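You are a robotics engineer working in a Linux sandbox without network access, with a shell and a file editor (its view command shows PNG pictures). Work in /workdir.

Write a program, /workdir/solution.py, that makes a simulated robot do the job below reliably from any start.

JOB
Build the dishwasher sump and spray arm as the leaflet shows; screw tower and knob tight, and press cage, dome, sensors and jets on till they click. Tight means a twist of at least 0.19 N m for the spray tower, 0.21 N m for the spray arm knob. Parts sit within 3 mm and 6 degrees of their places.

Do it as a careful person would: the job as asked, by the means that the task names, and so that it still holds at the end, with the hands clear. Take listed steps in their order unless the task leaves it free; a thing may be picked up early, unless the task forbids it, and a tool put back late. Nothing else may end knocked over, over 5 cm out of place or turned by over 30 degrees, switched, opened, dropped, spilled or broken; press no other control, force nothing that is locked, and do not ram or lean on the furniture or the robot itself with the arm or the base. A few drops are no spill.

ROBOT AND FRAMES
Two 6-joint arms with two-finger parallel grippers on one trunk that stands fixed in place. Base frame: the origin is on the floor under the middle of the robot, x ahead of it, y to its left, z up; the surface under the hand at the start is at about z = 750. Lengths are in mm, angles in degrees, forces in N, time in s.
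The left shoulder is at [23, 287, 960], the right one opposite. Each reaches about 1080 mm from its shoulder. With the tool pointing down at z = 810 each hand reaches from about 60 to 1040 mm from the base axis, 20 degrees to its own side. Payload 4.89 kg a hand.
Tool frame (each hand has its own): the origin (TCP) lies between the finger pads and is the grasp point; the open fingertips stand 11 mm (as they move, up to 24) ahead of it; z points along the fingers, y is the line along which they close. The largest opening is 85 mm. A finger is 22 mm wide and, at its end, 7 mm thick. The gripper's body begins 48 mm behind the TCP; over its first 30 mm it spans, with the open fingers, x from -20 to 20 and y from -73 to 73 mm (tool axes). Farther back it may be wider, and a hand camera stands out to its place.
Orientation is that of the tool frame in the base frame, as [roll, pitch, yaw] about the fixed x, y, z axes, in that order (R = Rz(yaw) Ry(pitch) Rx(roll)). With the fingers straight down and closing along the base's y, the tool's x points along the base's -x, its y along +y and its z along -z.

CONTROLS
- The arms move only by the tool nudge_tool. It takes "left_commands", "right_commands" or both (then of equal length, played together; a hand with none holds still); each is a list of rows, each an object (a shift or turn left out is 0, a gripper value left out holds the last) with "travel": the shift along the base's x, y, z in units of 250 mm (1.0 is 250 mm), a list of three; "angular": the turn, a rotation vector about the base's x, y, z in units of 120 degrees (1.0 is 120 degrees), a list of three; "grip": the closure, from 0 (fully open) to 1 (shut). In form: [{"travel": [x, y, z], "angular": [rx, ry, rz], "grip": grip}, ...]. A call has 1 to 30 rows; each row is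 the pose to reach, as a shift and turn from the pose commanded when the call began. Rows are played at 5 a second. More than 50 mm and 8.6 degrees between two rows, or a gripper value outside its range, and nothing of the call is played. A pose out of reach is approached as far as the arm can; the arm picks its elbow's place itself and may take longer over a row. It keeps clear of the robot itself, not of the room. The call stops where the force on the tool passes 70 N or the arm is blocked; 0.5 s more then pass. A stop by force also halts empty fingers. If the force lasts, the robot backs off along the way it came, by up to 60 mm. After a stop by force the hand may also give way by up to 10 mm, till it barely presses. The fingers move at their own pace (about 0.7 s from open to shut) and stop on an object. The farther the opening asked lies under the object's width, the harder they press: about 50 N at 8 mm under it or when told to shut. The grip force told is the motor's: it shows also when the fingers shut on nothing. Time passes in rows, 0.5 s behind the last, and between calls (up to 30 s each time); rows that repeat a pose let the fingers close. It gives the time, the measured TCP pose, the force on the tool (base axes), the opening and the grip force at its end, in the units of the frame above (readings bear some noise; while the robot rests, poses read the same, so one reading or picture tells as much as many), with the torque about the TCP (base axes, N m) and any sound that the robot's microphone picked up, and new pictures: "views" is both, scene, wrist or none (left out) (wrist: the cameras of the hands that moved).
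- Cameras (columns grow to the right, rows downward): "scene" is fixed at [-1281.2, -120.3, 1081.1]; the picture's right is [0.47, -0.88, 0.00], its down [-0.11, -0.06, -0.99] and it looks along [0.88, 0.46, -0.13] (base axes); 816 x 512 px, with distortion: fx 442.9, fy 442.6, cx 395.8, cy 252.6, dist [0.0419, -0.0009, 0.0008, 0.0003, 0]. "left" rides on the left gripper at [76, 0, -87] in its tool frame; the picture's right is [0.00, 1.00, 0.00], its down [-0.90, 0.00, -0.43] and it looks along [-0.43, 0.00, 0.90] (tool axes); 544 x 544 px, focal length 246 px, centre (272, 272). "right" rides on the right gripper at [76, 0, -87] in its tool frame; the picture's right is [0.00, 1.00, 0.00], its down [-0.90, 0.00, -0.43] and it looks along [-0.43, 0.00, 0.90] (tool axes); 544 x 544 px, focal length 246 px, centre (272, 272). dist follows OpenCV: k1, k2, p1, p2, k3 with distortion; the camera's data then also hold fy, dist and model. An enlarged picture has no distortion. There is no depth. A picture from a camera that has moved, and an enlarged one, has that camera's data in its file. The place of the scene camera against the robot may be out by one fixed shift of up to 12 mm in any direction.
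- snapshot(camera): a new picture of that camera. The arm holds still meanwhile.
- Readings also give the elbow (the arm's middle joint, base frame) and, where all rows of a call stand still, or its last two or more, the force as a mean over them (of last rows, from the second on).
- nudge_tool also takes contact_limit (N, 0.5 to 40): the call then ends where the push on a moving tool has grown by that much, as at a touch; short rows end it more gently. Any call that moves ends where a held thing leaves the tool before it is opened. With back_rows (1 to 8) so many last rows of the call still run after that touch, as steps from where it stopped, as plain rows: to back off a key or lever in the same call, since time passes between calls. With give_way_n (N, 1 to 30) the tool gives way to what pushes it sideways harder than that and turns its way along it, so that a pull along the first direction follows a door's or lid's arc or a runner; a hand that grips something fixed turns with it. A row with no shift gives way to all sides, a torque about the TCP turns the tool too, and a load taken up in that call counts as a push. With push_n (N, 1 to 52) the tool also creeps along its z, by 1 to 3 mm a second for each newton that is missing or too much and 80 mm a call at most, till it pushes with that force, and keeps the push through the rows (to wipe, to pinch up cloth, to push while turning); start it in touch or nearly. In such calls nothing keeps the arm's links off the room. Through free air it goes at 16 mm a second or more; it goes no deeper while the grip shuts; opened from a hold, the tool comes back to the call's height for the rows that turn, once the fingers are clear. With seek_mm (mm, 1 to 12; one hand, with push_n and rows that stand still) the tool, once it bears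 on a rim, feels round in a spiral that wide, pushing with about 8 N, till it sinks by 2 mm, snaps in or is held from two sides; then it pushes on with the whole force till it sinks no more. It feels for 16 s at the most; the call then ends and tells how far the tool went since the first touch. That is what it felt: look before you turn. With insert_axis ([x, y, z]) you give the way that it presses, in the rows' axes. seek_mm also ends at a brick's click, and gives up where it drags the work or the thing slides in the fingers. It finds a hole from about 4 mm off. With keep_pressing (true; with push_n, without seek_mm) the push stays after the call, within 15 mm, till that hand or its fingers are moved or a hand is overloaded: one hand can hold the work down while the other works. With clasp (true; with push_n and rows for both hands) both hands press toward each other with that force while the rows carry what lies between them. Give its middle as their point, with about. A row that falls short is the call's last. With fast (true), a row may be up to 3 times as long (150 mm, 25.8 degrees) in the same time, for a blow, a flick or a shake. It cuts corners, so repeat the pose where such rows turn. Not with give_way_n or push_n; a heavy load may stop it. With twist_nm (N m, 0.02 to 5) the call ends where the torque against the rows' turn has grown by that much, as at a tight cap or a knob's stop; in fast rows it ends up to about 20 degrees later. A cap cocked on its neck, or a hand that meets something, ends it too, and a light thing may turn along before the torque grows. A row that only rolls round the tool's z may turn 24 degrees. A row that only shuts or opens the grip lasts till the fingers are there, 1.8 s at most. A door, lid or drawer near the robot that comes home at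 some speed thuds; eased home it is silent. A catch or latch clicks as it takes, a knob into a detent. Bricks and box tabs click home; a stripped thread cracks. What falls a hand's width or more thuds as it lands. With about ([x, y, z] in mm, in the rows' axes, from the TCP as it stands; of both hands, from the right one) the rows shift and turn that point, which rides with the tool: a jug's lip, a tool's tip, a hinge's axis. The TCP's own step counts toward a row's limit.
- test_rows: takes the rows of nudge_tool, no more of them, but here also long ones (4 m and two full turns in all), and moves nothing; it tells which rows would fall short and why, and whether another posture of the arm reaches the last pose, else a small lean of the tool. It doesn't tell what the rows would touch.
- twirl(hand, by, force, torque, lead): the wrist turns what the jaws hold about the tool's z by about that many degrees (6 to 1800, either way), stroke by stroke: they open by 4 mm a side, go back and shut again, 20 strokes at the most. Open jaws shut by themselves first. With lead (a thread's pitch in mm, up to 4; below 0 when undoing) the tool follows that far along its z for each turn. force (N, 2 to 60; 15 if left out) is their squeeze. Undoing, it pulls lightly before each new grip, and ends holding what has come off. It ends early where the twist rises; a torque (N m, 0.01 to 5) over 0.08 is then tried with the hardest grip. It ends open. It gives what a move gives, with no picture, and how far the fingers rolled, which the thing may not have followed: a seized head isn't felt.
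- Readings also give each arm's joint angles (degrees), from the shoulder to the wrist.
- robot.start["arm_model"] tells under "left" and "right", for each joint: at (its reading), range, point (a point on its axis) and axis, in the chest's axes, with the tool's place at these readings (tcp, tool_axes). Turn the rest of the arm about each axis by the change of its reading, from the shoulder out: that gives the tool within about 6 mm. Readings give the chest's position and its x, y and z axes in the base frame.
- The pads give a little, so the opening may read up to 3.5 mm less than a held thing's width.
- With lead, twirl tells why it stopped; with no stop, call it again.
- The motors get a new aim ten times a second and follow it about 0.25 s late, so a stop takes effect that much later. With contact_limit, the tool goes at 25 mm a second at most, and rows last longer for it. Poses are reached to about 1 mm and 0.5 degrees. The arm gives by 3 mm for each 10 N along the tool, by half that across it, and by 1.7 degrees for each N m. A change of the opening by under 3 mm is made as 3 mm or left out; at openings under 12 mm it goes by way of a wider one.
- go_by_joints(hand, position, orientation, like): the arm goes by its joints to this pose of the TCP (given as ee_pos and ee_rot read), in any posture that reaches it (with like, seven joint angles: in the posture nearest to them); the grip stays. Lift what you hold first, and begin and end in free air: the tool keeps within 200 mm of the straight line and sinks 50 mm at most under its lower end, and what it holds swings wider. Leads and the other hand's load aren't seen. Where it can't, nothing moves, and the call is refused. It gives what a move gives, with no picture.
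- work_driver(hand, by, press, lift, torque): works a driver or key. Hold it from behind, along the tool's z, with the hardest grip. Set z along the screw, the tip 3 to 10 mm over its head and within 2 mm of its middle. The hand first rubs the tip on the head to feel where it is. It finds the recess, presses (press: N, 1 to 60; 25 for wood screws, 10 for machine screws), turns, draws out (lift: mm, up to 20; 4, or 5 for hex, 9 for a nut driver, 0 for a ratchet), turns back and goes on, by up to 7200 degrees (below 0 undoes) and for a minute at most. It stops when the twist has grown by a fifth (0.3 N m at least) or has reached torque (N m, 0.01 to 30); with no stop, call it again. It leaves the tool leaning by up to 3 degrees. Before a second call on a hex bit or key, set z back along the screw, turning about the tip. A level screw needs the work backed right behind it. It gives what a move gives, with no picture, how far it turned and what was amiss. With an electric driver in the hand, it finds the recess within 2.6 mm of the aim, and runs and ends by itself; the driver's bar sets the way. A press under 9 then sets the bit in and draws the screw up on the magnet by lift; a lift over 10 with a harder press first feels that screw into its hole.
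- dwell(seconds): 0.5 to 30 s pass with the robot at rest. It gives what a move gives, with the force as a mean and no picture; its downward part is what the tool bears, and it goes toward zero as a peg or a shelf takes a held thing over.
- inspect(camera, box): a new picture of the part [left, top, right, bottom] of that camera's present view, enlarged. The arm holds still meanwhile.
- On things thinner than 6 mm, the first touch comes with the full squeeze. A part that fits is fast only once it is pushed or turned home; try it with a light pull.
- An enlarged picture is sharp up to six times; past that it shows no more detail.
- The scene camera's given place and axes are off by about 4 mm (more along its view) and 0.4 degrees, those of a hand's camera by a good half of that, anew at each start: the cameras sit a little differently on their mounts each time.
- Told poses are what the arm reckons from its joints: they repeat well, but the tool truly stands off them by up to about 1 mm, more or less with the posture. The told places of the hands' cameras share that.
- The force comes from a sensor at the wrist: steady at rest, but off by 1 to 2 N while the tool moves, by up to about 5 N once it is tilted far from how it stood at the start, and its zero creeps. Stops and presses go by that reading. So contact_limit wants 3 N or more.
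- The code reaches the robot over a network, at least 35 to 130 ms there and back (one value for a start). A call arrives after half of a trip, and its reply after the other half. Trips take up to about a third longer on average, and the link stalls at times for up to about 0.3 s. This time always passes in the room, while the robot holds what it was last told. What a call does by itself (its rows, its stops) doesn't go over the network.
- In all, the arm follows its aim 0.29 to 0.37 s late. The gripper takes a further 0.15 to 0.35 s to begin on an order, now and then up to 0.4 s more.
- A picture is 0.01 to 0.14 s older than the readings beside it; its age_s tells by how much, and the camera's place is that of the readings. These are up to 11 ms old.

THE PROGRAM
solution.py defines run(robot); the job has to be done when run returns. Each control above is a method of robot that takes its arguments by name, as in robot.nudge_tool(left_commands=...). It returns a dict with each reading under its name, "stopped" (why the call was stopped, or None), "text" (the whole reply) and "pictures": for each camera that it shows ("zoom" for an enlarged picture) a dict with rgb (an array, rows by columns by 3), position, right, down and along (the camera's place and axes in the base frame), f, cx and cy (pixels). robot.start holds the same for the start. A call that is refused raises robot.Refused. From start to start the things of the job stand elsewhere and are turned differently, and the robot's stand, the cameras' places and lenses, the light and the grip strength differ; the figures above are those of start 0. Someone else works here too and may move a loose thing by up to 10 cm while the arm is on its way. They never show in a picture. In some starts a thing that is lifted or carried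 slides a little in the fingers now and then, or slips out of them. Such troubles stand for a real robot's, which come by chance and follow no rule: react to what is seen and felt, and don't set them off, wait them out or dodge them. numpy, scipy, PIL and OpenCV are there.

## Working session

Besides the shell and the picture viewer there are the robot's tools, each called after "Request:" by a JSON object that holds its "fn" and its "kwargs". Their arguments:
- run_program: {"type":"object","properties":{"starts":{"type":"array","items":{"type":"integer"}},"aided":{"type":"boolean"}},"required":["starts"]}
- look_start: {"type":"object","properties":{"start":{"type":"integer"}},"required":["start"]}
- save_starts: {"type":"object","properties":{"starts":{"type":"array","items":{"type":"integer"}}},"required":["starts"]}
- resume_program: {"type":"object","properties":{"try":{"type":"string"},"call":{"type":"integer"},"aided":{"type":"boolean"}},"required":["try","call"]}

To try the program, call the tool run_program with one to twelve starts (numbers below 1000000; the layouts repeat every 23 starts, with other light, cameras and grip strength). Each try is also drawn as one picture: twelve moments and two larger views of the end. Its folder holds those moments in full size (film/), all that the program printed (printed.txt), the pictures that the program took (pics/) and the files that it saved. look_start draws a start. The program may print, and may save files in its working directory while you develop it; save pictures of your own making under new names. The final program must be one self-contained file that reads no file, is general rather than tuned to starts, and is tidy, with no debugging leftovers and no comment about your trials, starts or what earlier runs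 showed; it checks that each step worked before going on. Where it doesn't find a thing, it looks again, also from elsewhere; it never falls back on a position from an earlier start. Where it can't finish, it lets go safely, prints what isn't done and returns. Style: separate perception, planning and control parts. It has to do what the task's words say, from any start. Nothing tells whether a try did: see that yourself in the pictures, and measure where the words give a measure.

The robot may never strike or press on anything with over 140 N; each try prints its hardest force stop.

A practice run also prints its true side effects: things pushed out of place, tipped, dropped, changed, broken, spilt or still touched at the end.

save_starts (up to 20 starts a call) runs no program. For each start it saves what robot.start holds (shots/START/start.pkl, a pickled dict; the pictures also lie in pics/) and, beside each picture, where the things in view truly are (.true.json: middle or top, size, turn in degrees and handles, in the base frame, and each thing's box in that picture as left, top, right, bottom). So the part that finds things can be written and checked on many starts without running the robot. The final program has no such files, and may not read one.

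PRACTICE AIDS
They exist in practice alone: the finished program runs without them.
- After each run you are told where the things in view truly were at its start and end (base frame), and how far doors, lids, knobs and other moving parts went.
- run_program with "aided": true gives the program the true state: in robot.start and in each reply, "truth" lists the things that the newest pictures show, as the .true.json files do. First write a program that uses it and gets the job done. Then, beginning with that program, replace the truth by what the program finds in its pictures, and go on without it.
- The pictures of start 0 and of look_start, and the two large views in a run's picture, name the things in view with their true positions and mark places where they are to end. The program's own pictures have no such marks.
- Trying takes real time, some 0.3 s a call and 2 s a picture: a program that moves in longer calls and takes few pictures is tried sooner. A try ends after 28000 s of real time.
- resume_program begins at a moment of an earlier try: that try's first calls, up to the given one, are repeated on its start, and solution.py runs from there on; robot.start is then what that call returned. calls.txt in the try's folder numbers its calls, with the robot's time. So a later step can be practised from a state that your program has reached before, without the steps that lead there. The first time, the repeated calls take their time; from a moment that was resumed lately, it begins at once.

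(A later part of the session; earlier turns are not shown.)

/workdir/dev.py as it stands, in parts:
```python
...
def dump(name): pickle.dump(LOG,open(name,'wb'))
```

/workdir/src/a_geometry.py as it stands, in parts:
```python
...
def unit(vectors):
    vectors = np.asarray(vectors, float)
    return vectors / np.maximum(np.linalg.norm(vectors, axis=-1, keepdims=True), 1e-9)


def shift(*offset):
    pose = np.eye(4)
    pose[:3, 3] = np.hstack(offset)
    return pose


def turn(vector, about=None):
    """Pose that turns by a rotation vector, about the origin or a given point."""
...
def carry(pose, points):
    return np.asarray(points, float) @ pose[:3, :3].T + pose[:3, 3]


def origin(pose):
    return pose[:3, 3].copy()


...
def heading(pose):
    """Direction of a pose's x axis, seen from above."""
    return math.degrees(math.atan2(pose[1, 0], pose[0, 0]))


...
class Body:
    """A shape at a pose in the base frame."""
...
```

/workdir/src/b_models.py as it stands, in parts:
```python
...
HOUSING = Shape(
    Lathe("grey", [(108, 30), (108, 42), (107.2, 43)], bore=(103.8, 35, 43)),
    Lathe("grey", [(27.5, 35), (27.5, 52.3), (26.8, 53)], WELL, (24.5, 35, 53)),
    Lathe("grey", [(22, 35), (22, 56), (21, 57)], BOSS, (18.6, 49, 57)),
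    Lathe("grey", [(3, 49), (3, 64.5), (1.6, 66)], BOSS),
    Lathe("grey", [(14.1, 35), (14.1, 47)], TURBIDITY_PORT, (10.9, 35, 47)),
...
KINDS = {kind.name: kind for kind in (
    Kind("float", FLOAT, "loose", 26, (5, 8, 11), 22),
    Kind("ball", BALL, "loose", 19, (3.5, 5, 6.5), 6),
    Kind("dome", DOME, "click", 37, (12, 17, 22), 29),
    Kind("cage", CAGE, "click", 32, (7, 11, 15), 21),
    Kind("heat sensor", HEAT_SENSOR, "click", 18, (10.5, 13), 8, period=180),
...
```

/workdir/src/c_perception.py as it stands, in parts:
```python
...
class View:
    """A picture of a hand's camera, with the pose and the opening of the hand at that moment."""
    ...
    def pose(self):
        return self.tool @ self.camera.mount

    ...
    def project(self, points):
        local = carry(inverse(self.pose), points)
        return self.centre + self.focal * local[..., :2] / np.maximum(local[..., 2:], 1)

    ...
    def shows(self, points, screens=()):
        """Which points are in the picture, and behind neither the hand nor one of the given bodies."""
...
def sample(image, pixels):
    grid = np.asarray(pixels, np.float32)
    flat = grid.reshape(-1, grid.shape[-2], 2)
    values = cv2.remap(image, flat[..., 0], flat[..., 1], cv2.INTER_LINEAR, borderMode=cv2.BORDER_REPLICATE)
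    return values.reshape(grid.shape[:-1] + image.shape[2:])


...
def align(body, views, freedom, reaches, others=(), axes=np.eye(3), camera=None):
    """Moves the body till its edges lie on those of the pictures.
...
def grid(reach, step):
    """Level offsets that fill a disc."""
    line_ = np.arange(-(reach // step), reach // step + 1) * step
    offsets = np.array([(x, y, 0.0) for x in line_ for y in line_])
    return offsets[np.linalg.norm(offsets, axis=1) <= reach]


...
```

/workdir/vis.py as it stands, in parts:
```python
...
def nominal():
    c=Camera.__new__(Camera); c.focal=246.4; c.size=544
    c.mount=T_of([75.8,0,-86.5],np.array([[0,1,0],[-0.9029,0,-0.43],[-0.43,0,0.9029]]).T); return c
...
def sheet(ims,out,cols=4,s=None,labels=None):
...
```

Request:
{"fn": "run_program", "kwargs": {"starts": [92,93,94,95,96,97,98,99,100,101,102,103], "aided": true}}

```text
start 92: the program ran to its end; ended at 46 s after 38 calls; force stops 0; side effects: none; picture: runs/018_start92/film.png
truly, at the start (base frame, mm): sump housing middle [681.0, -22.0, 784.0], turned -135.0 degrees; check ball middle [903.0, 281.0, 767.0], turned -25.0 degrees; overfill float middle [796.0, 199.0, 768.0], turned -135.0 degrees; sump screen middle [911.0, 116.0, 765.0], turned -45.0 degrees; diverter disc middle [395.0, -224.0, 769.0], turned 107.0 degrees; fine filter middle [551.0, -255.0, 775.0], turned -135.0 degrees; coarse filter middle [487.0, -329.0, 782.0], turned 90.0 degrees; arm bearing ring middle [515.0, -151.0, 762.0], turned -34.0 degrees; lower spray arm middle [799.0, -137.0, 761.0], turned -135.0 degrees; ball cage middle [881.0, 195.0, 770.0], turned -72.0 degrees; float dome middle [752.0, 155.0, 775.0], turned -135.0 degrees; turbidity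 sensor middle [472.0, -112.0, 773.0], turned -179.0 degrees; heat sensor middle [310.0, -189.0, 762.0], turned 137.0 degrees; spray tower middle [609.0, -197.0, 797.0], turned -135.0 degrees; spray arm knob middle [491.0, -204.0, 766.0], turned 65.0 degrees; blue spray jet middle [844.0, 168.0, 765.0], turned 54.0 degrees
truly, at the end (base frame, mm): sump housing middle [681.0, -22.0, 784.0], turned -135.0 degrees; check ball middle [903.0, 281.0, 767.0], turned -25.0 degrees; overfill float middle [796.0, 199.0, 768.0], turned -135.0 degrees; sump screen middle [911.0, 116.0, 765.0], turned -45.0 degrees; diverter disc middle [395.0, -224.0, 769.0], turned 107.0 degrees; fine filter middle [551.0, -255.0, 775.0], turned -135.0 degrees; coarse filter middle [487.0, -329.0, 782.0], turned 90.0 degrees; arm bearing ring middle [515.0, -151.0, 762.0], turned -34.0 degrees; lower spray arm middle [799.0, -137.0, 761.0], turned -135.0 degrees; ball cage middle [881.0, 195.0, 770.0], turned -72.0 degrees; float dome middle [752.0, 155.0, 775.0], turned -135.0 degrees; turbidity sensor middle [472.0, -112.0, 773.0], turned -179.0 degrees; heat sensor middle [310.0, -189.0, 762.0], turned 137.0 degrees; spray tower middle [609.0, -197.0, 797.0], turned -135.0 degrees; spray arm knob middle [491.0, -204.0, 766.0], turned 65.0 degrees; blue spray jet middle [844.0, 168.0, 765.0], turned 54.0 degrees

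start 93: the program ran to its end; ended at 46 s after 38 calls; force stops 0; side effects: none; picture: runs/018_start93/film.png
truly, at the start (base frame, mm): sump housing middle [614.0, 48.0, 784.0], turned -135.0 degrees; check ball middle [900.0, 271.0, 767.0], turned 103.0 degrees; overfill float middle [735.0, 284.0, 768.0], turned -147.0 degrees; sump screen middle [830.0, 179.0, 765.0], turned -57.0 degrees; diverter disc middle [315.0, -161.0, 769.0], turned 147.0 degrees; fine filter middle [481.0, -184.0, 775.0], turned -135.0 degrees; coarse filter middle [423.0, -242.0, 782.0], turned -135.0 degrees; arm bearing ring middle [457.0, -95.0, 762.0], turned -135.0 degrees; lower spray arm middle [728.0, -67.0, 761.0], turned -135.0 degrees; ball cage middle [782.0, 339.0, 770.0], turned 157.0 degrees; float dome middle [683.0, 250.0, 775.0], turned -147.0 degrees; turbidity sensor middle [343.0, -115.0, 773.0], turned -125.0 degrees; heat sensor middle [305.0, -55.0, 759.0], turned 168.0 degrees; spray tower middle [539.0, -126.0, 797.0], turned -135.0 degrees; spray arm knob middle [399.0, -153.0, 766.0], turned -135.0 degrees; blue spray jet middle [861.0, 323.0, 765.0], turned 28.0 degrees
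truly, at the end (base frame, mm): sump housing middle [614.0, 48.0, 784.0], turned -135.0 degrees; check ball middle [900.0, 271.0, 767.0], turned 103.0 degrees; overfill float middle [735.0, 284.0, 768.0], turned -147.0 degrees; sump screen middle [830.0, 179.0, 765.0], turned -57.0 degrees; diverter disc middle [315.0, -161.0, 769.0], turned 147.0 degrees; fine filter middle [481.0, -184.0, 775.0], turned -135.0 degrees; coarse filter middle [423.0, -242.0, 782.0], turned -135.0 degrees; arm bearing ring middle [457.0, -95.0, 762.0], turned -135.0 degrees; lower spray arm middle [728.0, -67.0, 761.0], turned -135.0 degrees; ball cage middle [782.0, 339.0, 770.0], turned 157.0 degrees; float dome middle [683.0, 250.0, 775.0], turned -147.0 degrees; turbidity sensor middle [343.0, -115.0, 773.0], turned -125.0 degrees; heat sensor middle [305.0, -55.0, 759.0], turned 168.0 degrees; spray tower middle [539.0, -126.0, 797.0], turned -135.0 degrees; spray arm knob middle [399.0, -153.0, 766.0], turned -135.0 degrees; blue spray jet middle [861.0, 323.0, 765.0], turned 28.0 degrees

start 94: the program ran to its end; ended at 48 s after 38 calls; force stops 0; side effects: none; picture: runs/018_start94/film.png
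truly, at the start (base frame, mm): sump housing middle [600.0, 57.0, 784.0], turned -138.0 degrees; check ball middle [902.0, 283.0, 767.0], turned 74.0 degrees; overfill float middle [716.0, 272.0, 768.0], turned -75.0 degrees; sump screen middle [840.0, 187.0, 765.0], turned -45.0 degrees; diverter disc middle [320.0, -136.0, 769.0], turned -135.0 degrees; fine filter middle [481.0, -184.0, 775.0], turned -135.0 degrees; coarse filter middle [423.0, -242.0, 782.0], turned -135.0 degrees; arm bearing ring middle [457.0, -95.0, 762.0], turned -135.0 degrees; lower spray arm middle [722.0, -77.0, 761.0], turned -134.0 degrees; ball cage middle [768.0, 312.0, 770.0], turned -135.0 degrees; float dome middle [682.0, 226.0, 775.0], turned -135.0 degrees; turbidity sensor middle [430.0, -20.0, 773.0], turned -135.0 degrees; heat sensor middle [373.0, -76.0, 770.0], turned -135.0 degrees; spray tower middle [539.0, -126.0, 797.0], turned -135.0 degrees; spray arm knob middle [372.0, -191.0, 766.0], turned -20.0 degrees; blue spray jet middle [731.0, 348.0, 757.0], turned -56.0 degrees
truly, at the end (base frame, mm): sump housing middle [600.0, 57.0, 784.0], turned -138.0 degrees; check ball middle [902.0, 283.0, 767.0], turned 74.0 degrees; overfill float middle [716.0, 272.0, 768.0], turned -75.0 degrees; sump screen middle [840.0, 187.0, 765.0], turned -45.0 degrees; diverter disc middle [320.0, -136.0, 769.0], turned -135.0 degrees; fine filter middle [481.0, -184.0, 775.0], turned -135.0 degrees; coarse filter middle [423.0, -242.0, 782.0], turned -135.0 degrees; arm bearing ring middle [457.0, -95.0, 762.0], turned -135.0 degrees; lower spray arm middle [722.0, -77.0, 761.0], turned -134.0 degrees; ball cage middle [768.0, 312.0, 770.0], turned -135.0 degrees; float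 dome middle [682.0, 226.0, 775.0], turned -135.0 degrees; turbidity sensor middle [430.0, -20.0, 773.0], turned -135.0 degrees; heat sensor middle [373.0, -76.0, 770.0], turned -135.0 degrees; spray tower middle [539.0, -126.0, 797.0], turned -135.0 degrees; spray arm knob middle [372.0, -191.0, 766.0], turned -20.0 degrees; blue spray jet middle [731.0, 348.0, 757.0], turned -56.0 degrees

start 95: the program ran to its end; ended at 49 s after 38 calls; force stops 0; side effects: none; picture: runs/018_start95/film.png
truly, at the start (base frame, mm): sump housing middle [612.0, -12.0, 784.0], turned -135.0 degrees; check ball middle [815.0, 305.0, 767.0], turned -34.0 degrees; overfill float middle [726.0, 199.0, 768.0], turned -135.0 degrees; sump screen middle [840.0, 116.0, 765.0], turned -45.0 degrees; diverter disc middle [315.0, -192.0, 769.0], turned -24.0 degrees; fine filter middle [481.0, -255.0, 775.0], turned -135.0 degrees; coarse filter middle [423.0, -313.0, 782.0], turned -135.0 degrees; arm bearing ring middle [377.0, -178.0, 762.0], turned 136.0 degrees; lower spray arm middle [723.0, -142.0, 761.0], turned -135.0 degrees; ball cage middle [758.0, 260.0, 770.0], turned -117.0 degrees; float dome middle [682.0, 155.0, 775.0], turned -135.0 degrees; turbidity sensor middle [352.0, -98.0, 766.0], turned -78.0 degrees; heat sensor middle [472.0, -356.0, 759.0], turned -65.0 degrees; spray tower middle [539.0, -197.0, 797.0], turned -135.0 degrees; spray arm knob middle [399.0, -224.0, 766.0], turned -135.0 degrees; blue spray jet middle [828.0, 264.0, 765.0], turned -56.0 degrees
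truly, at the end (base frame, mm): sump housing middle [612.0, -12.0, 784.0], turned -135.0 degrees; check ball middle [815.0, 305.0, 767.0], turned -34.0 degrees; overfill float middle [726.0, 199.0, 768.0], turned -135.0 degrees; sump screen middle [840.0, 116.0, 765.0], turned -45.0 degrees; diverter disc middle [315.0, -192.0, 769.0], turned -24.0 degrees; fine filter middle [481.0, -255.0, 775.0], turned -135.0 degrees; coarse filter middle [423.0, -313.0, 782.0], turned -135.0 degrees; arm bearing ring middle [377.0, -178.0, 762.0], turned 136.0 degrees; lower spray arm middle [723.0, -142.0, 761.0], turned -135.0 degrees; ball cage middle [758.0, 260.0, 770.0], turned -117.0 degrees; float dome middle [682.0, 155.0, 775.0], turned -135.0 degrees; turbidity sensor middle [352.0, -98.0, 766.0], turned -78.0 degrees; heat sensor middle [472.0, -356.0, 759.0], turned -65.0 degrees; spray tower middle [539.0, -197.0, 797.0], turned -135.0 degrees; spray arm knob middle [399.0, -224.0, 766.0], turned -135.0 degrees; blue spray jet middle [828.0, 264.0, 765.0], turned -56.0 degrees

start 96: the program ran to its end; ended at 46 s after 38 calls; force stops 0; side effects: none; picture: runs/018_start96/film.png
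truly, at the start (base frame, mm): sump housing middle [651.0, 89.0, 784.0], turned -134.0 degrees; check ball middle [853.0, 365.0, 767.0], turned -157.0 degrees; overfill float middle [742.0, 316.0, 768.0], turned 122.0 degrees; sump screen middle [875.0, 222.0, 765.0], turned -45.0 degrees; diverter disc middle [361.0, -77.0, 769.0], turned -143.0 degrees; fine filter middle [516.0, -149.0, 775.0], turned -135.0 degrees; coarse filter middle [458.0, -207.0, 782.0], turned -135.0 degrees; arm bearing ring middle [492.0, -60.0, 762.0], turned -135.0 degrees; lower spray arm middle [764.0, -31.0, 761.0], turned -135.0 degrees; ball cage middle [803.0, 348.0, 770.0], turned -135.0 degrees; float dome middle [766.0, 235.0, 775.0], turned 139.0 degrees; turbidity sensor middle [465.0, 15.0, 773.0], turned -135.0 degrees; heat sensor middle [411.0, 40.0, 759.0], turned 163.0 degrees; spray tower middle [574.0, -91.0, 797.0], turned -135.0 degrees; spray arm knob middle [433.0, -140.0, 766.0], turned -94.0 degrees; blue spray jet middle [930.0, 310.0, 765.0], turned 131.0 degrees
truly, at the end (base frame, mm): sump housing middle [651.0, 89.0, 784.0], turned -134.0 degrees; check ball middle [853.0, 365.0, 767.0], turned -157.0 degrees; overfill float middle [742.0, 316.0, 768.0], turned 122.0 degrees; sump screen middle [875.0, 222.0, 765.0], turned -45.0 degrees; diverter disc middle [361.0, -77.0, 769.0], turned -143.0 degrees; fine filter middle [516.0, -149.0, 775.0], turned -135.0 degrees; coarse filter middle [458.0, -207.0, 782.0], turned -135.0 degrees; arm bearing ring middle [492.0, -60.0, 762.0], turned -135.0 degrees; lower spray arm middle [764.0, -31.0, 761.0], turned -135.0 degrees; ball cage middle [803.0, 348.0, 770.0], turned -135.0 degrees; float dome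 middle [766.0, 235.0, 775.0], turned 139.0 degrees; turbidity sensor middle [465.0, 15.0, 773.0], turned -135.0 degrees; heat sensor middle [411.0, 40.0, 759.0], turned 163.0 degrees; spray tower middle [574.0, -91.0, 797.0], turned -135.0 degrees; spray arm knob middle [433.0, -140.0, 766.0], turned -94.0 degrees; blue spray jet middle [930.0, 310.0, 765.0], turned 131.0 degrees

start 97: the program ran to its end; ended at 49 s after 38 calls; force stops 0; side effects: none; picture: runs/018_start97/film.png
truly, at the start (base frame, mm): sump housing middle [686.0, 60.0, 784.0], turned -135.0 degrees; check ball middle [915.0, 343.0, 767.0], turned -69.0 degrees; overfill float middle [876.0, 258.0, 768.0], turned 165.0 degrees; sump screen middle [911.0, 187.0, 765.0], turned -45.0 degrees; diverter disc middle [391.0, -112.0, 769.0], turned -21.0 degrees; fine filter middle [552.0, -185.0, 775.0], turned -135.0 degrees; coarse filter middle [495.0, -243.0, 782.0], turned -135.0 degrees; arm bearing ring middle [528.0, -96.0, 762.0], turned -135.0 degrees; lower spray arm middle [787.0, -93.0, 761.0], turned -136.0 degrees; ball cage middle [792.0, 294.0, 770.0], turned 75.0 degrees; float dome middle [752.0, 226.0, 775.0], turned -135.0 degrees; turbidity sensor middle [500.0, -21.0, 773.0], turned -135.0 degrees; heat sensor middle [453.0, 7.0, 759.0], turned 124.0 degrees; spray tower middle [610.0, -126.0, 797.0], turned -135.0 degrees; spray arm knob middle [478.0, -117.0, 766.0], turned 33.0 degrees; blue spray jet middle [859.0, 314.0, 765.0], turned -143.0 degrees
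truly, at the end (base frame, mm): sump housing middle [686.0, 60.0, 784.0], turned -135.0 degrees; check ball middle [915.0, 343.0, 767.0], turned -69.0 degrees; overfill float middle [876.0, 258.0, 768.0], turned 165.0 degrees; sump screen middle [911.0, 187.0, 765.0], turned -45.0 degrees; diverter disc middle [391.0, -112.0, 769.0], turned -21.0 degrees; fine filter middle [552.0, -185.0, 775.0], turned -135.0 degrees; coarse filter middle [495.0, -243.0, 782.0], turned -135.0 degrees; arm bearing ring middle [528.0, -96.0, 762.0], turned -135.0 degrees; lower spray arm middle [787.0, -93.0, 761.0], turned -136.0 degrees; ball cage middle [792.0, 294.0, 770.0], turned 75.0 degrees; float dome middle [752.0, 226.0, 775.0], turned -135.0 degrees; turbidity sensor middle [500.0, -21.0, 773.0], turned -135.0 degrees; heat sensor middle [453.0, 7.0, 759.0], turned 124.0 degrees; spray tower middle [610.0, -126.0, 797.0], turned -135.0 degrees; spray arm knob middle [478.0, -117.0, 766.0], turned 33.0 degrees; blue spray jet middle [859.0, 314.0, 765.0], turned -143.0 degrees

start 98: the program ran to its end; ended at 46 s after 38 calls; force stops 0; side effects: none; picture: runs/018_start98/film.png
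truly, at the start (base frame, mm): sump housing middle [637.0, 158.0, 784.0], turned -137.0 degrees; check ball middle [867.0, 458.0, 767.0], turned 10.0 degrees; overfill float middle [949.0, 369.0, 768.0], turned -3.0 degrees; sump screen middle [870.0, 296.0, 765.0], turned -45.0 degrees; diverter disc middle [361.0, -47.0, 769.0], turned 66.0 degrees; fine filter middle [506.0, -69.0, 775.0], turned 80.0 degrees; coarse filter middle [445.0, -148.0, 782.0], turned 165.0 degrees; arm bearing ring middle [430.0, 18.0, 762.0], turned 50.0 degrees; lower spray arm middle [745.0, 12.0, 761.0], turned -134.0 degrees; ball cage middle [778.0, 424.0, 770.0], turned 125.0 degrees; float dome middle [712.0, 335.0, 775.0], turned -135.0 degrees; turbidity sensor middle [470.0, 67.0, 773.0], turned 77.0 degrees; heat sensor middle [366.0, 18.0, 767.0], turned -152.0 degrees; spray tower middle [574.0, -20.0, 797.0], turned -135.0 degrees; spray arm knob middle [434.0, -47.0, 766.0], turned -135.0 degrees; blue spray jet middle [728.0, 381.0, 765.0], turned -94.0 degrees
truly, at the end (base frame, mm): sump housing middle [637.0, 158.0, 784.0], turned -137.0 degrees; check ball middle [867.0, 458.0, 767.0], turned 10.0 degrees; overfill float middle [949.0, 369.0, 768.0], turned -3.0 degrees; sump screen middle [870.0, 296.0, 765.0], turned -45.0 degrees; diverter disc middle [361.0, -47.0, 769.0], turned 66.0 degrees; fine filter middle [506.0, -69.0, 775.0], turned 80.0 degrees; coarse filter middle [445.0, -148.0, 782.0], turned 165.0 degrees; arm bearing ring middle [430.0, 18.0, 762.0], turned 50.0 degrees; lower spray arm middle [745.0, 12.0, 761.0], turned -134.0 degrees; ball cage middle [778.0, 424.0, 770.0], turned 125.0 degrees; float dome middle [712.0, 335.0,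 775.0], turned -135.0 degrees; turbidity sensor middle [470.0, 67.0, 773.0], turned 77.0 degrees; heat sensor middle [366.0, 18.0, 767.0], turned -152.0 degrees; spray tower middle [574.0, -20.0, 797.0], turned -135.0 degrees; spray arm knob middle [434.0, -47.0, 766.0], turned -135.0 degrees; blue spray jet middle [728.0, 381.0, 765.0], turned -94.0 degrees

start 99: the program ran to its end; ended at 48 s after 38 calls; force stops 0; side effects: none; picture: runs/018_start99/film.png
truly, at the start (base frame, mm): sump housing middle [706.0, 26.0, 784.0], turned -133.0 degrees; check ball middle [1002.0, 245.0, 767.0], turned -16.0 degrees; overfill float middle [832.0, 235.0, 768.0], turned -135.0 degrees; sump screen middle [946.0, 151.0, 765.0], turned -45.0 degrees; diverter disc middle [437.0, -151.0, 769.0], turned -15.0 degrees; fine filter middle [573.0, -199.0, 775.0], turned 136.0 degrees; coarse filter middle [542.0, -284.0, 782.0], turned -42.0 degrees; arm bearing ring middle [561.0, -116.0, 762.0], turned -152.0 degrees; lower spray arm middle [871.0, -77.0, 761.0], turned -135.0 degrees; ball cage middle [874.0, 277.0, 770.0], turned -135.0 degrees; float dome middle [788.0, 191.0, 775.0], turned -135.0 degrees; turbidity sensor middle [513.0, -86.0, 773.0], turned -13.0 degrees; heat sensor middle [631.0, -225.0, 767.0], turned -97.0 degrees; spray tower middle [645.0, -161.0, 797.0], turned -135.0 degrees; spray arm knob middle [505.0, -188.0, 766.0], turned -135.0 degrees; blue spray jet middle [891.0, 334.0, 765.0], turned -140.0 degrees
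truly, at the end (base frame, mm): sump housing middle [706.0, 26.0, 784.0], turned -133.0 degrees; check ball middle [1002.0, 245.0, 767.0], turned -16.0 degrees; overfill float middle [832.0, 235.0, 768.0], turned -135.0 degrees; sump screen middle [946.0, 151.0, 765.0], turned -45.0 degrees; diverter disc middle [437.0, -151.0, 769.0], turned -15.0 degrees; fine filter middle [573.0, -199.0, 775.0], turned 136.0 degrees; coarse filter middle [542.0, -284.0, 782.0], turned -42.0 degrees; arm bearing ring middle [561.0, -116.0, 762.0], turned -152.0 degrees; lower spray arm middle [871.0, -77.0, 761.0], turned -135.0 degrees; ball cage middle [874.0, 277.0, 770.0], turned -135.0 degrees; float dome middle [788.0, 191.0, 775.0], turned -135.0 degrees; turbidity sensor middle [513.0, -86.0, 773.0], turned -13.0 degrees; heat sensor middle [631.0, -225.0, 767.0], turned -97.0 degrees; spray tower middle [645.0, -161.0, 797.0], turned -135.0 degrees; spray arm knob middle [505.0, -188.0, 766.0], turned -135.0 degrees; blue spray jet middle [891.0, 334.0, 765.0], turned -140.0 degrees

start 100: the program ran to its end; ended at 48 s after 38 calls; force stops 0; side effects: none; picture: runs/018_start100/film.png
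truly, at the start (base frame, mm): sump housing middle [614.0, 48.0, 784.0], turned -135.0 degrees; check ball middle [791.0, 372.0, 767.0], turned -142.0 degrees; overfill float middle [736.0, 279.0, 768.0], turned 130.0 degrees; sump screen middle [840.0, 187.0, 765.0], turned -45.0 degrees; diverter disc middle [316.0, -158.0, 769.0], turned -24.0 degrees; fine filter middle [481.0, -184.0, 775.0], turned -135.0 degrees; coarse filter middle [423.0, -242.0, 782.0], turned -135.0 degrees; arm bearing ring middle [457.0, -95.0, 762.0], turned -135.0 degrees; lower spray arm middle [728.0, -67.0, 761.0], turned -135.0 degrees; ball cage middle [768.0, 312.0, 770.0], turned -135.0 degrees; float dome middle [682.0, 226.0, 775.0], turned -135.0 degrees; turbidity sensor middle [430.0, -20.0, 773.0], turned -135.0 degrees; heat sensor middle [334.0, -37.0, 759.0], turned 96.0 degrees; spray tower middle [539.0, -126.0, 797.0], turned -135.0 degrees; spray arm knob middle [378.0, -134.0, 766.0], turned 94.0 degrees; blue spray jet middle [825.0, 327.0, 765.0], turned 137.0 degrees
truly, at the end (base frame, mm): sump housing middle [614.0, 48.0, 784.0], turned -135.0 degrees; check ball middle [791.0, 372.0, 767.0], turned -142.0 degrees; overfill float middle [736.0, 279.0, 768.0], turned 130.0 degrees; sump screen middle [840.0, 187.0, 765.0], turned -45.0 degrees; diverter disc middle [316.0, -158.0, 769.0], turned -24.0 degrees; fine filter middle [481.0, -184.0, 775.0], turned -135.0 degrees; coarse filter middle [423.0, -242.0, 782.0], turned -135.0 degrees; arm bearing ring middle [457.0, -95.0, 762.0], turned -135.0 degrees; lower spray arm middle [728.0, -67.0, 761.0], turned -135.0 degrees; ball cage middle [768.0, 312.0, 770.0], turned -135.0 degrees; float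 dome middle [682.0, 226.0, 775.0], turned -135.0 degrees; turbidity sensor middle [430.0, -20.0, 773.0], turned -135.0 degrees; heat sensor middle [334.0, -37.0, 759.0], turned 96.0 degrees; spray tower middle [539.0, -126.0, 797.0], turned -135.0 degrees; spray arm knob middle [378.0, -134.0, 766.0], turned 94.0 degrees; blue spray jet middle [825.0, 327.0, 765.0], turned 137.0 degrees

start 101: the program ran to its end; ended at 46 s after 38 calls; force stops 0; side effects: none; picture: runs/018_start101/film.png
truly, at the start (base frame, mm): sump housing middle [645.0, -64.0, 784.0], turned -135.0 degrees; check ball middle [944.0, 181.0, 767.0], turned 134.0 degrees; overfill float middle [739.0, 169.0, 768.0], turned 87.0 degrees; sump screen middle [884.0, 90.0, 765.0], turned -33.0 degrees; diverter disc middle [355.0, -242.0, 769.0], turned -135.0 degrees; fine filter middle [526.0, -300.0, 775.0], turned 154.0 degrees; coarse filter middle [410.0, -283.0, 782.0], turned -45.0 degrees; arm bearing ring middle [492.0, -201.0, 762.0], turned -135.0 degrees; lower spray arm middle [764.0, -173.0, 761.0], turned -135.0 degrees; ball cage middle [787.0, 199.0, 770.0], turned -123.0 degrees; float dome middle [721.0, 96.0, 775.0], turned -123.0 degrees; turbidity sensor middle [456.0, -148.0, 773.0], turned -3.0 degrees; heat sensor middle [409.0, -182.0, 770.0], turned -135.0 degrees; spray tower middle [574.0, -232.0, 797.0], turned -135.0 degrees; spray arm knob middle [445.0, -230.0, 766.0], turned 136.0 degrees; blue spray jet middle [862.0, 236.0, 765.0], turned -173.0 degrees
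truly, at the end (base frame, mm): sump housing middle [645.0, -64.0, 784.0], turned -135.0 degrees; check ball middle [944.0, 181.0, 767.0], turned 134.0 degrees; overfill float middle [739.0, 169.0, 768.0], turned 87.0 degrees; sump screen middle [884.0, 90.0, 765.0], turned -33.0 degrees; diverter disc middle [355.0, -242.0, 769.0], turned -135.0 degrees; fine filter middle [526.0, -300.0, 775.0], turned 154.0 degrees; coarse filter middle [410.0, -283.0, 782.0], turned -45.0 degrees; arm bearing ring middle [492.0, -201.0, 762.0], turned -135.0 degrees; lower spray arm middle [764.0, -173.0, 761.0], turned -135.0 degrees; ball cage middle [787.0, 199.0, 770.0], turned -123.0 degrees; float dome middle [721.0, 96.0, 775.0], turned -123.0 degrees; turbidity sensor middle [456.0, -148.0, 773.0], turned -3.0 degrees; heat sensor middle [409.0, -182.0, 770.0], turned -135.0 degrees; spray tower middle [574.0, -232.0, 797.0], turned -135.0 degrees; spray arm knob middle [445.0, -230.0, 766.0], turned 136.0 degrees; blue spray jet middle [862.0, 236.0, 765.0], turned -173.0 degrees

start 102: the program ran to its end; ended at 49 s after 38 calls; force stops 0; side effects: none; picture: runs/018_start102/film.png
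truly, at the start (base frame, mm): sump housing middle [589.0, 80.0, 784.0], turned -132.0 degrees; check ball middle [771.0, 412.0, 767.0], turned 31.0 degrees; overfill float middle [682.0, 290.0, 768.0], turned 127.0 degrees; sump screen middle [806.0, 220.0, 765.0], turned -45.0 degrees; diverter disc middle [255.0, -104.0, 769.0], turned 75.0 degrees; fine filter middle [340.0, -132.0, 775.0], turned -25.0 degrees; coarse filter middle [388.0, -223.0, 782.0], turned -161.0 degrees; arm bearing ring middle [421.0, -59.0, 762.0], turned -135.0 degrees; lower spray arm middle [693.0, -31.0, 761.0], turned -135.0 degrees; ball cage middle [724.0, 330.0, 770.0], turned 63.0 degrees; float dome middle [648.0, 259.0, 775.0], turned -135.0 degrees; turbidity sensor middle [385.0, -16.0, 773.0], turned 136.0 degrees; heat sensor middle [308.0, 22.0, 762.0], turned 137.0 degrees; spray tower middle [503.0, -91.0, 797.0], turned -135.0 degrees; spray arm knob middle [369.0, -71.0, 766.0], turned 48.0 degrees; blue spray jet middle [795.0, 365.0, 765.0], turned -48.0 degrees
truly, at the end (base frame, mm): sump housing middle [589.0, 80.0, 784.0], turned -132.0 degrees; check ball middle [771.0, 412.0, 767.0], turned 31.0 degrees; overfill float middle [682.0, 290.0, 768.0], turned 127.0 degrees; sump screen middle [806.0, 220.0, 765.0], turned -45.0 degrees; diverter disc middle [255.0, -104.0, 769.0], turned 75.0 degrees; fine filter middle [340.0, -132.0, 775.0], turned -25.0 degrees; coarse filter middle [388.0, -223.0, 782.0], turned -161.0 degrees; arm bearing ring middle [421.0, -59.0, 762.0], turned -135.0 degrees; lower spray arm middle [693.0, -31.0, 761.0], turned -135.0 degrees; ball cage middle [724.0, 330.0, 770.0], turned 63.0 degrees; float dome middle [648.0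, 259.0, 775.0], turned -135.0 degrees; turbidity sensor middle [385.0, -16.0, 773.0], turned 136.0 degrees; heat sensor middle [308.0, 22.0, 762.0], turned 137.0 degrees; spray tower middle [503.0, -91.0, 797.0], turned -135.0 degrees; spray arm knob middle [369.0, -71.0, 766.0], turned 48.0 degrees; blue spray jet middle [795.0, 365.0, 765.0], turned -48.0 degrees

start 103: the program ran to its end; ended at 49 s after 38 calls; force stops 0; side effects: none; picture: runs/018_start103/film.png
truly, at the start (base frame, mm): sump housing middle [623.0, 117.0, 784.0], turned -138.0 degrees; check ball middle [942.0, 300.0, 767.0], turned -147.0 degrees; overfill float middle [842.0, 411.0, 768.0], turned 112.0 degrees; sump screen middle [840.0, 257.0, 765.0], turned -45.0 degrees; diverter disc middle [312.0, -47.0, 769.0], turned 117.0 degrees; fine filter middle [481.0, -113.0, 775.0], turned -135.0 degrees; coarse filter middle [377.0, -152.0, 782.0], turned 151.0 degrees; arm bearing ring middle [457.0, -24.0, 762.0], turned -135.0 degrees; lower spray arm middle [728.0, 4.0, 761.0], turned -135.0 degrees; ball cage middle [793.0, 392.0, 770.0], turned -137.0 degrees; float dome middle [699.0, 334.0, 775.0], turned -41.0 degrees; turbidity sensor middle [409.0, 59.0, 773.0], turned 127.0 degrees; heat sensor middle [373.0, 13.0, 767.0], turned -63.0 degrees; spray tower middle [502.0, -50.0, 778.0], turned -152.0 degrees; spray arm knob middle [399.0, -82.0, 766.0], turned -135.0 degrees; blue spray jet middle [763.0, 330.0, 765.0], turned -38.0 degrees
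truly, at the end (base frame, mm): sump housing middle [623.0, 117.0, 784.0], turned -138.0 degrees; check ball middle [942.0, 300.0, 767.0], turned -147.0 degrees; overfill float middle [842.0, 411.0, 768.0], turned 112.0 degrees; sump screen middle [840.0, 257.0, 765.0], turned -45.0 degrees; diverter disc middle [312.0, -47.0, 769.0], turned 117.0 degrees; fine filter middle [481.0, -113.0, 775.0], turned -135.0 degrees; coarse filter middle [377.0, -152.0, 782.0], turned 151.0 degrees; arm bearing ring middle [457.0, -24.0, 762.0], turned -135.0 degrees; lower spray arm middle [728.0, 4.0, 761.0], turned -135.0 degrees; ball cage middle [793.0, 392.0, 770.0], turned -137.0 degrees; float dome middle [699.0, 334.0, 775.0], turned -41.0 degrees; turbidity sensor middle [409.0, 59.0, 773.0], turned 127.0 degrees; heat sensor middle [373.0, 13.0, 767.0], turned -63.0 degrees; spray tower middle [502.0, -50.0, 778.0], turned -152.0 degrees; spray arm knob middle [399.0, -82.0, 766.0], turned -135.0 degrees; blue spray jet middle [763.0, 330.0, 765.0], turned -38.0 degrees
```

```bash
ls /workdir/runs | tail -13; df -h /workdir | tail -1
```

```text
017_start2
018_start100
018_start101
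018_start102
018_start103
018_start92
018_start93
018_start94
018_start95
018_start96
018_start97
018_start98
018_start99
/dev/vda        252G  2.3G   79G   3% /
```

```bash
cd /workdir
cat >> vis.py <<'E'
def view_of(l):
    c=nominal(); c.mount=l['mount']; return View(l['pic'],c,l['tool'],l['opening'])
def survey(s):
    import glob
    return pickle.load(open(glob.glob(f'/workdir/runs/*_start{s}/survey.pkl')[0],'rb'))
def bgr(v): return np.ascontiguousarray(v.rgb[::-1,::-1,::-1])
E
cat > t6.py <<'E'
from vis import *
ims=[];lab=[]
for s in range(92,104):
    D=survey(s)
    for l in D['log']:
        if l['tag']=='tray': ims.append(bgr(view_of(l))); lab.append(s)
sheet(ims,'/tmp/s.png',6,320,lab)
E
python3 t6.py
```

```text
(no output)
```

View /tmp/s.png

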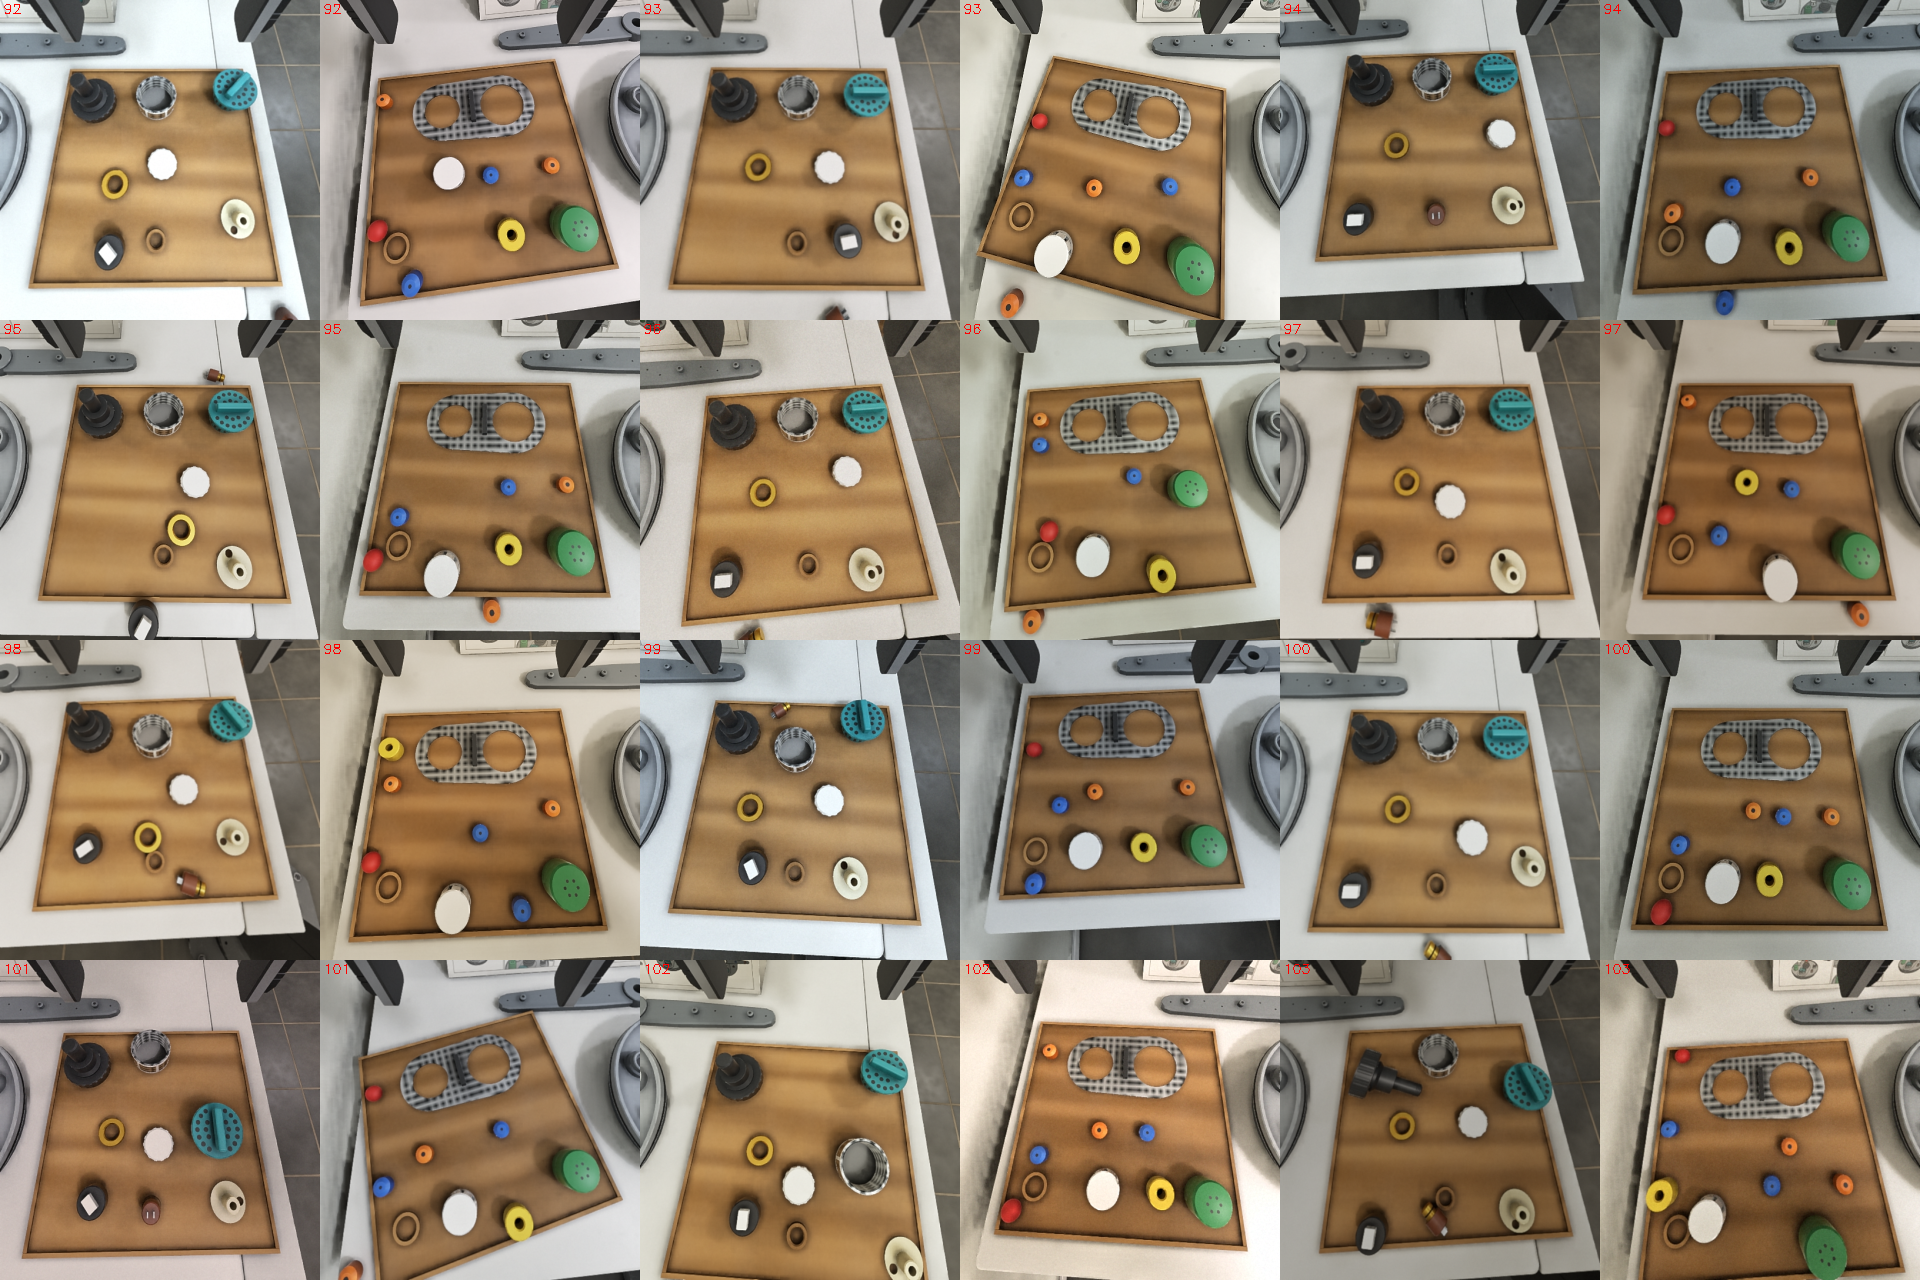

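```bash
cd /workdir && cat > t7.py <<'E'
from vis import *
NAMES={'overfill float':'float','check ball':'ball','float dome':'dome','ball cage':'cage','heat sensor':'heat sensor','turbidity sensor':'turbidity sensor','sump screen':'screen','diverter disc':'diverter disc','spray tower':'tower','fine filter':'fine filter','coarse filter':'coarse filter','arm bearing ring':'bearing ring','lower spray arm':'spray arm','spray arm knob':'knob','blue spray jet':'blue jet'}
from collections import defaultdict
S=defaultdict(list)
def surf(b,v):
    P=b.points; n=b.shape.normals@b.pose[:3,:3].T; c=(n*unit(v.eye-P)).sum(1); ok=c>0.35
    ok[ok]=v.shows(P[ok],[b]); return P[ok],c[ok],b.shape.colours[ok]
for s in range(92,104):
    D=survey(s); W={}
    for side in('left','right'):
        H=Body(HOUSING,D['H'][side]); cols=[]
        for l in D['log']:
            if l['side']==side and l['tag']=='cal':
                v=view_of(l); P,c,_=surf(H,v); cols.append(np.median(sample(v.smooth,v.project(P)[None])[0],0))
        W[side]=np.median(cols,0); print(s,side,(np.array(cols)*255).round().astype(int).tolist(),origin(H.pose),round(heading(H.pose),2))
    V=[(l,view_of(l)) for l in D['log'] if l['tag'] in('tray','arm','oblique')]
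    for t in D['truth']:
        if t['name'] not in NAMES: continue
        k=KINDS[NAMES[t['name']]]
        if abs(t['foot_top_z'][1]-t['foot_top_z'][0]-k.shape.height)>2 and not(k.name=='heat sensor' and t['centre'][2]==770): continue
        b=Body(k.shape,shift(*t['centre'][:2],758 if t['foot_top_z'][0]>753 else 750)@turn(Z*t['yaw']))
        for l,v in V:
            if v.shows(b.points).mean()<.9: continue
            align(b,[v],(2,2,0,0,0,2),(2,1,1)); P,c,cl=surf(b,v); px=sample(v.smooth,v.project(P)[None])[0]/W[l['side']]
            for n in set(cl): S[n+'/'+k.name].append(px[cl==n])
    for l,v in V:
        if l['tag']=='tray':
            H=D['H'][l['side']]; sg=1 if l['side']=='right' else -1
            S['wood'].append(sample(v.smooth,v.project(carry(H,grid(100,5)+(sg*260,0,8)))[None])[0]/W[l['side']])
            S['table'].append(sample(v.smooth,v.project(carry(H,grid(15,3)+(sg*290,170,0)))[None])[0]/W[l['side']])
            R=v.smooth/W[l['side']]
            if sg<0:
                m=(np.log((R[...,0]+.05)/(R[...,2]+.05))>1.35)&(R[...,0]>1.2)&(R[...,1]/R[...,0]<.6)&(R[...,1]/R[...,0]>.33); S['orange?'].append(R[m])
pickle.dump(dict(S),open('/tmp/col.pkl','wb'))
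def feat(p): l=np.log(p+.06); return np.stack([l[:,0]-l[:,1],l[:,2]-l[:,1],l.mean(1)],1)
for n in sorted(S):
    f=feat(np.vstack(S[n])); m=np.array([np.median(feat(p),0) for p in S[n] if len(p)])
    print(f'{n:26s}',np.median(f,0),'p10',np.percentile(f,10,0),'p90',np.percentile(f,90,0),'sd of medians',m.std(0))
E
python3 t7.py
```

```text
92 left [[141, 143, 150], [136, 137, 142], [159, 160, 168], [148, 149, 156]] [680.79 -22.16 750.01] -135.31
92 right [[160, 172, 181], [140, 150, 157], [152, 164, 173], [152, 163, 171]] [680.61 -21.3  750.48] -135.31
93 left [[163, 168, 167], [136, 141, 138], [169, 175, 173], [153, 158, 157]] [613.52  47.99 749.56] -135.06
93 right [[156, 159, 161], [133, 135, 135], [154, 157, 158], [156, 160, 161]] [614.51  47.54 749.3 ] -135.14
94 left [[122, 133, 140], [103, 113, 116], [123, 134, 140], [129, 141, 147]] [599.73  56.76 749.76] -137.76
94 right [[140, 149, 153], [136, 145, 147], [140, 149, 152], [152, 161, 166]] [599.59  56.43 751.13] -137.66
95 left [[175, 180, 181], [142, 146, 145], [161, 166, 167], [146, 150, 151]] [611.74 -11.11 750.73] -134.58
95 right [[157, 161, 161], [144, 147, 146], [163, 167, 167], [159, 162, 162]] [611.04 -10.97 750.05] -134.35
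96 left [[162, 168, 163], [132, 136, 129], [149, 154, 148], [168, 174, 169]] [650.49  87.9  750.78] -133.94
96 right [[159, 158, 152], [143, 141, 133], [167, 166, 158], [158, 156, 151]] [651.34  88.89 750.91] -133.96
97 left [[145, 140, 132], [132, 127, 117], [140, 135, 127], [141, 136, 128]] [685.74  59.47 750.58] -134.8
97 right [[149, 147, 140], [139, 137, 127], [152, 150, 142], [158, 155, 148]] [685.93  59.56 750.77] -134.87
98 left [[164, 159, 149], [135, 131, 119], [148, 144, 133], [159, 154, 143]] [636.92 157.81 750.9 ] -136.92
98 right [[161, 159, 153], [119, 118, 113], [144, 142, 136], [174, 171, 166]] [637.23 158.83 754.83] -137.95
99 left [[155, 165, 176], [127, 136, 141], [148, 158, 168], [152, 162, 173]] [706.47  25.72 751.32] -132.96
99 right [[137, 148, 157], [129, 138, 143], [139, 150, 160], [136, 147, 156]] [705.89  25.45 749.26] -132.95
100 left [[128, 135, 136], [120, 126, 125], [123, 130, 131], [124, 131, 131]] [613.65  48.23 750.54] -134.83
100 right [[148, 154, 155], [142, 149, 147], [152, 158, 159], [155, 162, 163]] [614.02  47.73 750.27] -135.13
101 left [[142, 148, 157], [124, 130, 136], [144, 150, 158], [141, 147, 155]] [644.76 -63.91 750.26] -134.94
101 right [[128, 126, 130], [114, 112, 113], [134, 132, 136], [153, 149, 154]] [645.07 -64.05 750.78] -134.77
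102 left [[160, 156, 151], [147, 142, 135], [152, 148, 144], [154, 150, 146]] [589.16  80.64 750.63] -131.99
102 right [[174, 177, 171], [162, 163, 155], [180, 183, 176], [164, 167, 161]] [588.65  80.53 750.27] -131.68
103 left [[141, 139, 134], [117, 115, 108], [147, 145, 139], [148, 145, 140]] [622.75 116.49 750.33] -138.16
103 right [[128, 129, 125], [110, 108, 105], [123, 124, 120], [127, 127, 123]] [622.84 117.03 749.99] -138.03
black/screen               [ 0.02 -0.04 -0.86] p10 [ 0.01 -0.06 -1.16] p90 [ 0.04 -0.01 -0.77] sd of medians [0.01 0.01 0.08]
black/tower                [ 0.04 -0.05 -1.1 ] p10 [ 0.01 -0.25 -1.61] p90 [ 0.23 -0.   -0.78] sd of medians [0.08 0.1  0.19]
black/turbidity sensor     [ 0.05 -0.05 -0.95] p10 [ 0.02 -0.28 -1.26] p90 [ 0.24 -0.01 -0.59] sd of medians [0.02 0.02 0.18]
blue/blue jet              [-0.39  0.5  -0.33] p10 [-0.5   0.4  -0.82] p90 [-0.2   0.57 -0.13] sd of medians [0.03 0.02 0.09]
brass/turbidity sensor     [ 0.21 -0.35 -0.59] p10 [ 0.19 -0.39 -0.88] p90 [ 0.25 -0.32 -0.56] sd of medians [0.   0.   0.07]
brown/heat sensor          [ 0.42 -0.23 -0.6 ] p10 [ 0.29 -0.39 -0.84] p90 [ 0.5  -0.11 -0.23] sd of medians [0.05 0.05 0.15]
cream/diverter disc        [ 0.07 -0.17  0.24] p10 [ 0.04 -0.28 -0.2 ] p90 [ 0.11 -0.12  0.38] sd of medians [0.01 0.04 0.11]
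gold/bearing ring          [ 0.29 -0.87 -0.46] p10 [ 0.21 -0.99 -0.91] p90 [ 0.4  -0.74 -0.11] sd of medians [0.05 0.06 0.22]
green/dome                 [-0.51 -0.46 -0.4 ] p10 [-0.65 -0.64 -1.11] p90 [-0.3  -0.32 -0.12] sd of medians [0.03 0.05 0.14]
grey/spray arm             [-0.02  0.   -0.19] p10 [-0.02 -0.01 -0.35] p90 [-0.01  0.01 -0.1 ] sd of medians [0.   0.01 0.06]
mesh/fine filter           [ 0.12 -0.14 -0.55] p10 [ 0.03 -0.37 -1.17] p90 [ 0.27 -0.04  0.01] sd of medians [0.06 0.08 0.28]
mesh/screen                [ 0.03 -0.05 -0.27] p10 [ 0.02 -0.1  -0.69] p90 [ 0.08 -0.03  0.06] sd of medians [0.   0.01 0.09]
orange?                    [ 0.6  -0.79 -0.3 ] p10 [ 0.55 -0.85 -0.4 ] p90 [ 0.64 -0.74 -0.18] sd of medians [0.03 0.02 0.06]
red/ball                   [ 1.15 -0.13 -0.67] p10 [ 0.99 -0.19 -0.98] p90 [ 1.25 -0.09 -0.44] sd of medians [0.03 0.01 0.09]
steel/heat sensor          [ 0.13 -0.05 -0.  ] p10 [ 0.07 -0.14 -0.69] p90 [ 0.32 -0.04  0.35] sd of medians [0.04 0.01 0.25]
table                      [ 0.03 -0.02  0.35] p10 [ 0.01 -0.05  0.29] p90 [ 0.04 -0.    0.44] sd of medians [0.01 0.02 0.07]
teal/coarse filter         [-0.64  0.02 -0.49] p10 [-0.89 -0.12 -1.13] p90 [-0.21  0.04 -0.16] sd of medians [0.05 0.01 0.2 ]
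white/cage                 [ 0.04 -0.03  0.42] p10 [ 0.01 -0.06  0.27] p90 [0.05 0.   0.52] sd of medians [0.02 0.02 0.06]
white/knob                 [ 0.04 -0.03  0.38] p10 [ 0.01 -0.1  -0.14] p90 [0.09 0.01 0.5 ] sd of medians [0.02 0.02 0.07]
white/turbidity sensor     [ 0.03 -0.02  0.41] p10 [ 0.01 -0.05  0.23] p90 [0.05 0.01 0.53] sd of medians [0.02 0.02 0.07]
wood                       [ 0.29 -0.42 -0.28] p10 [ 0.03 -0.47 -0.63] p90 [ 0.33 -0.04 -0.03] sd of medians [0.02 0.01 0.09]
yellow/float               [ 0.14 -0.96 -0.01] p10 [ 0.1  -1.08 -0.34] p90 [ 0.2  -0.86  0.11] sd of medians [0.02 0.05 0.09]
```

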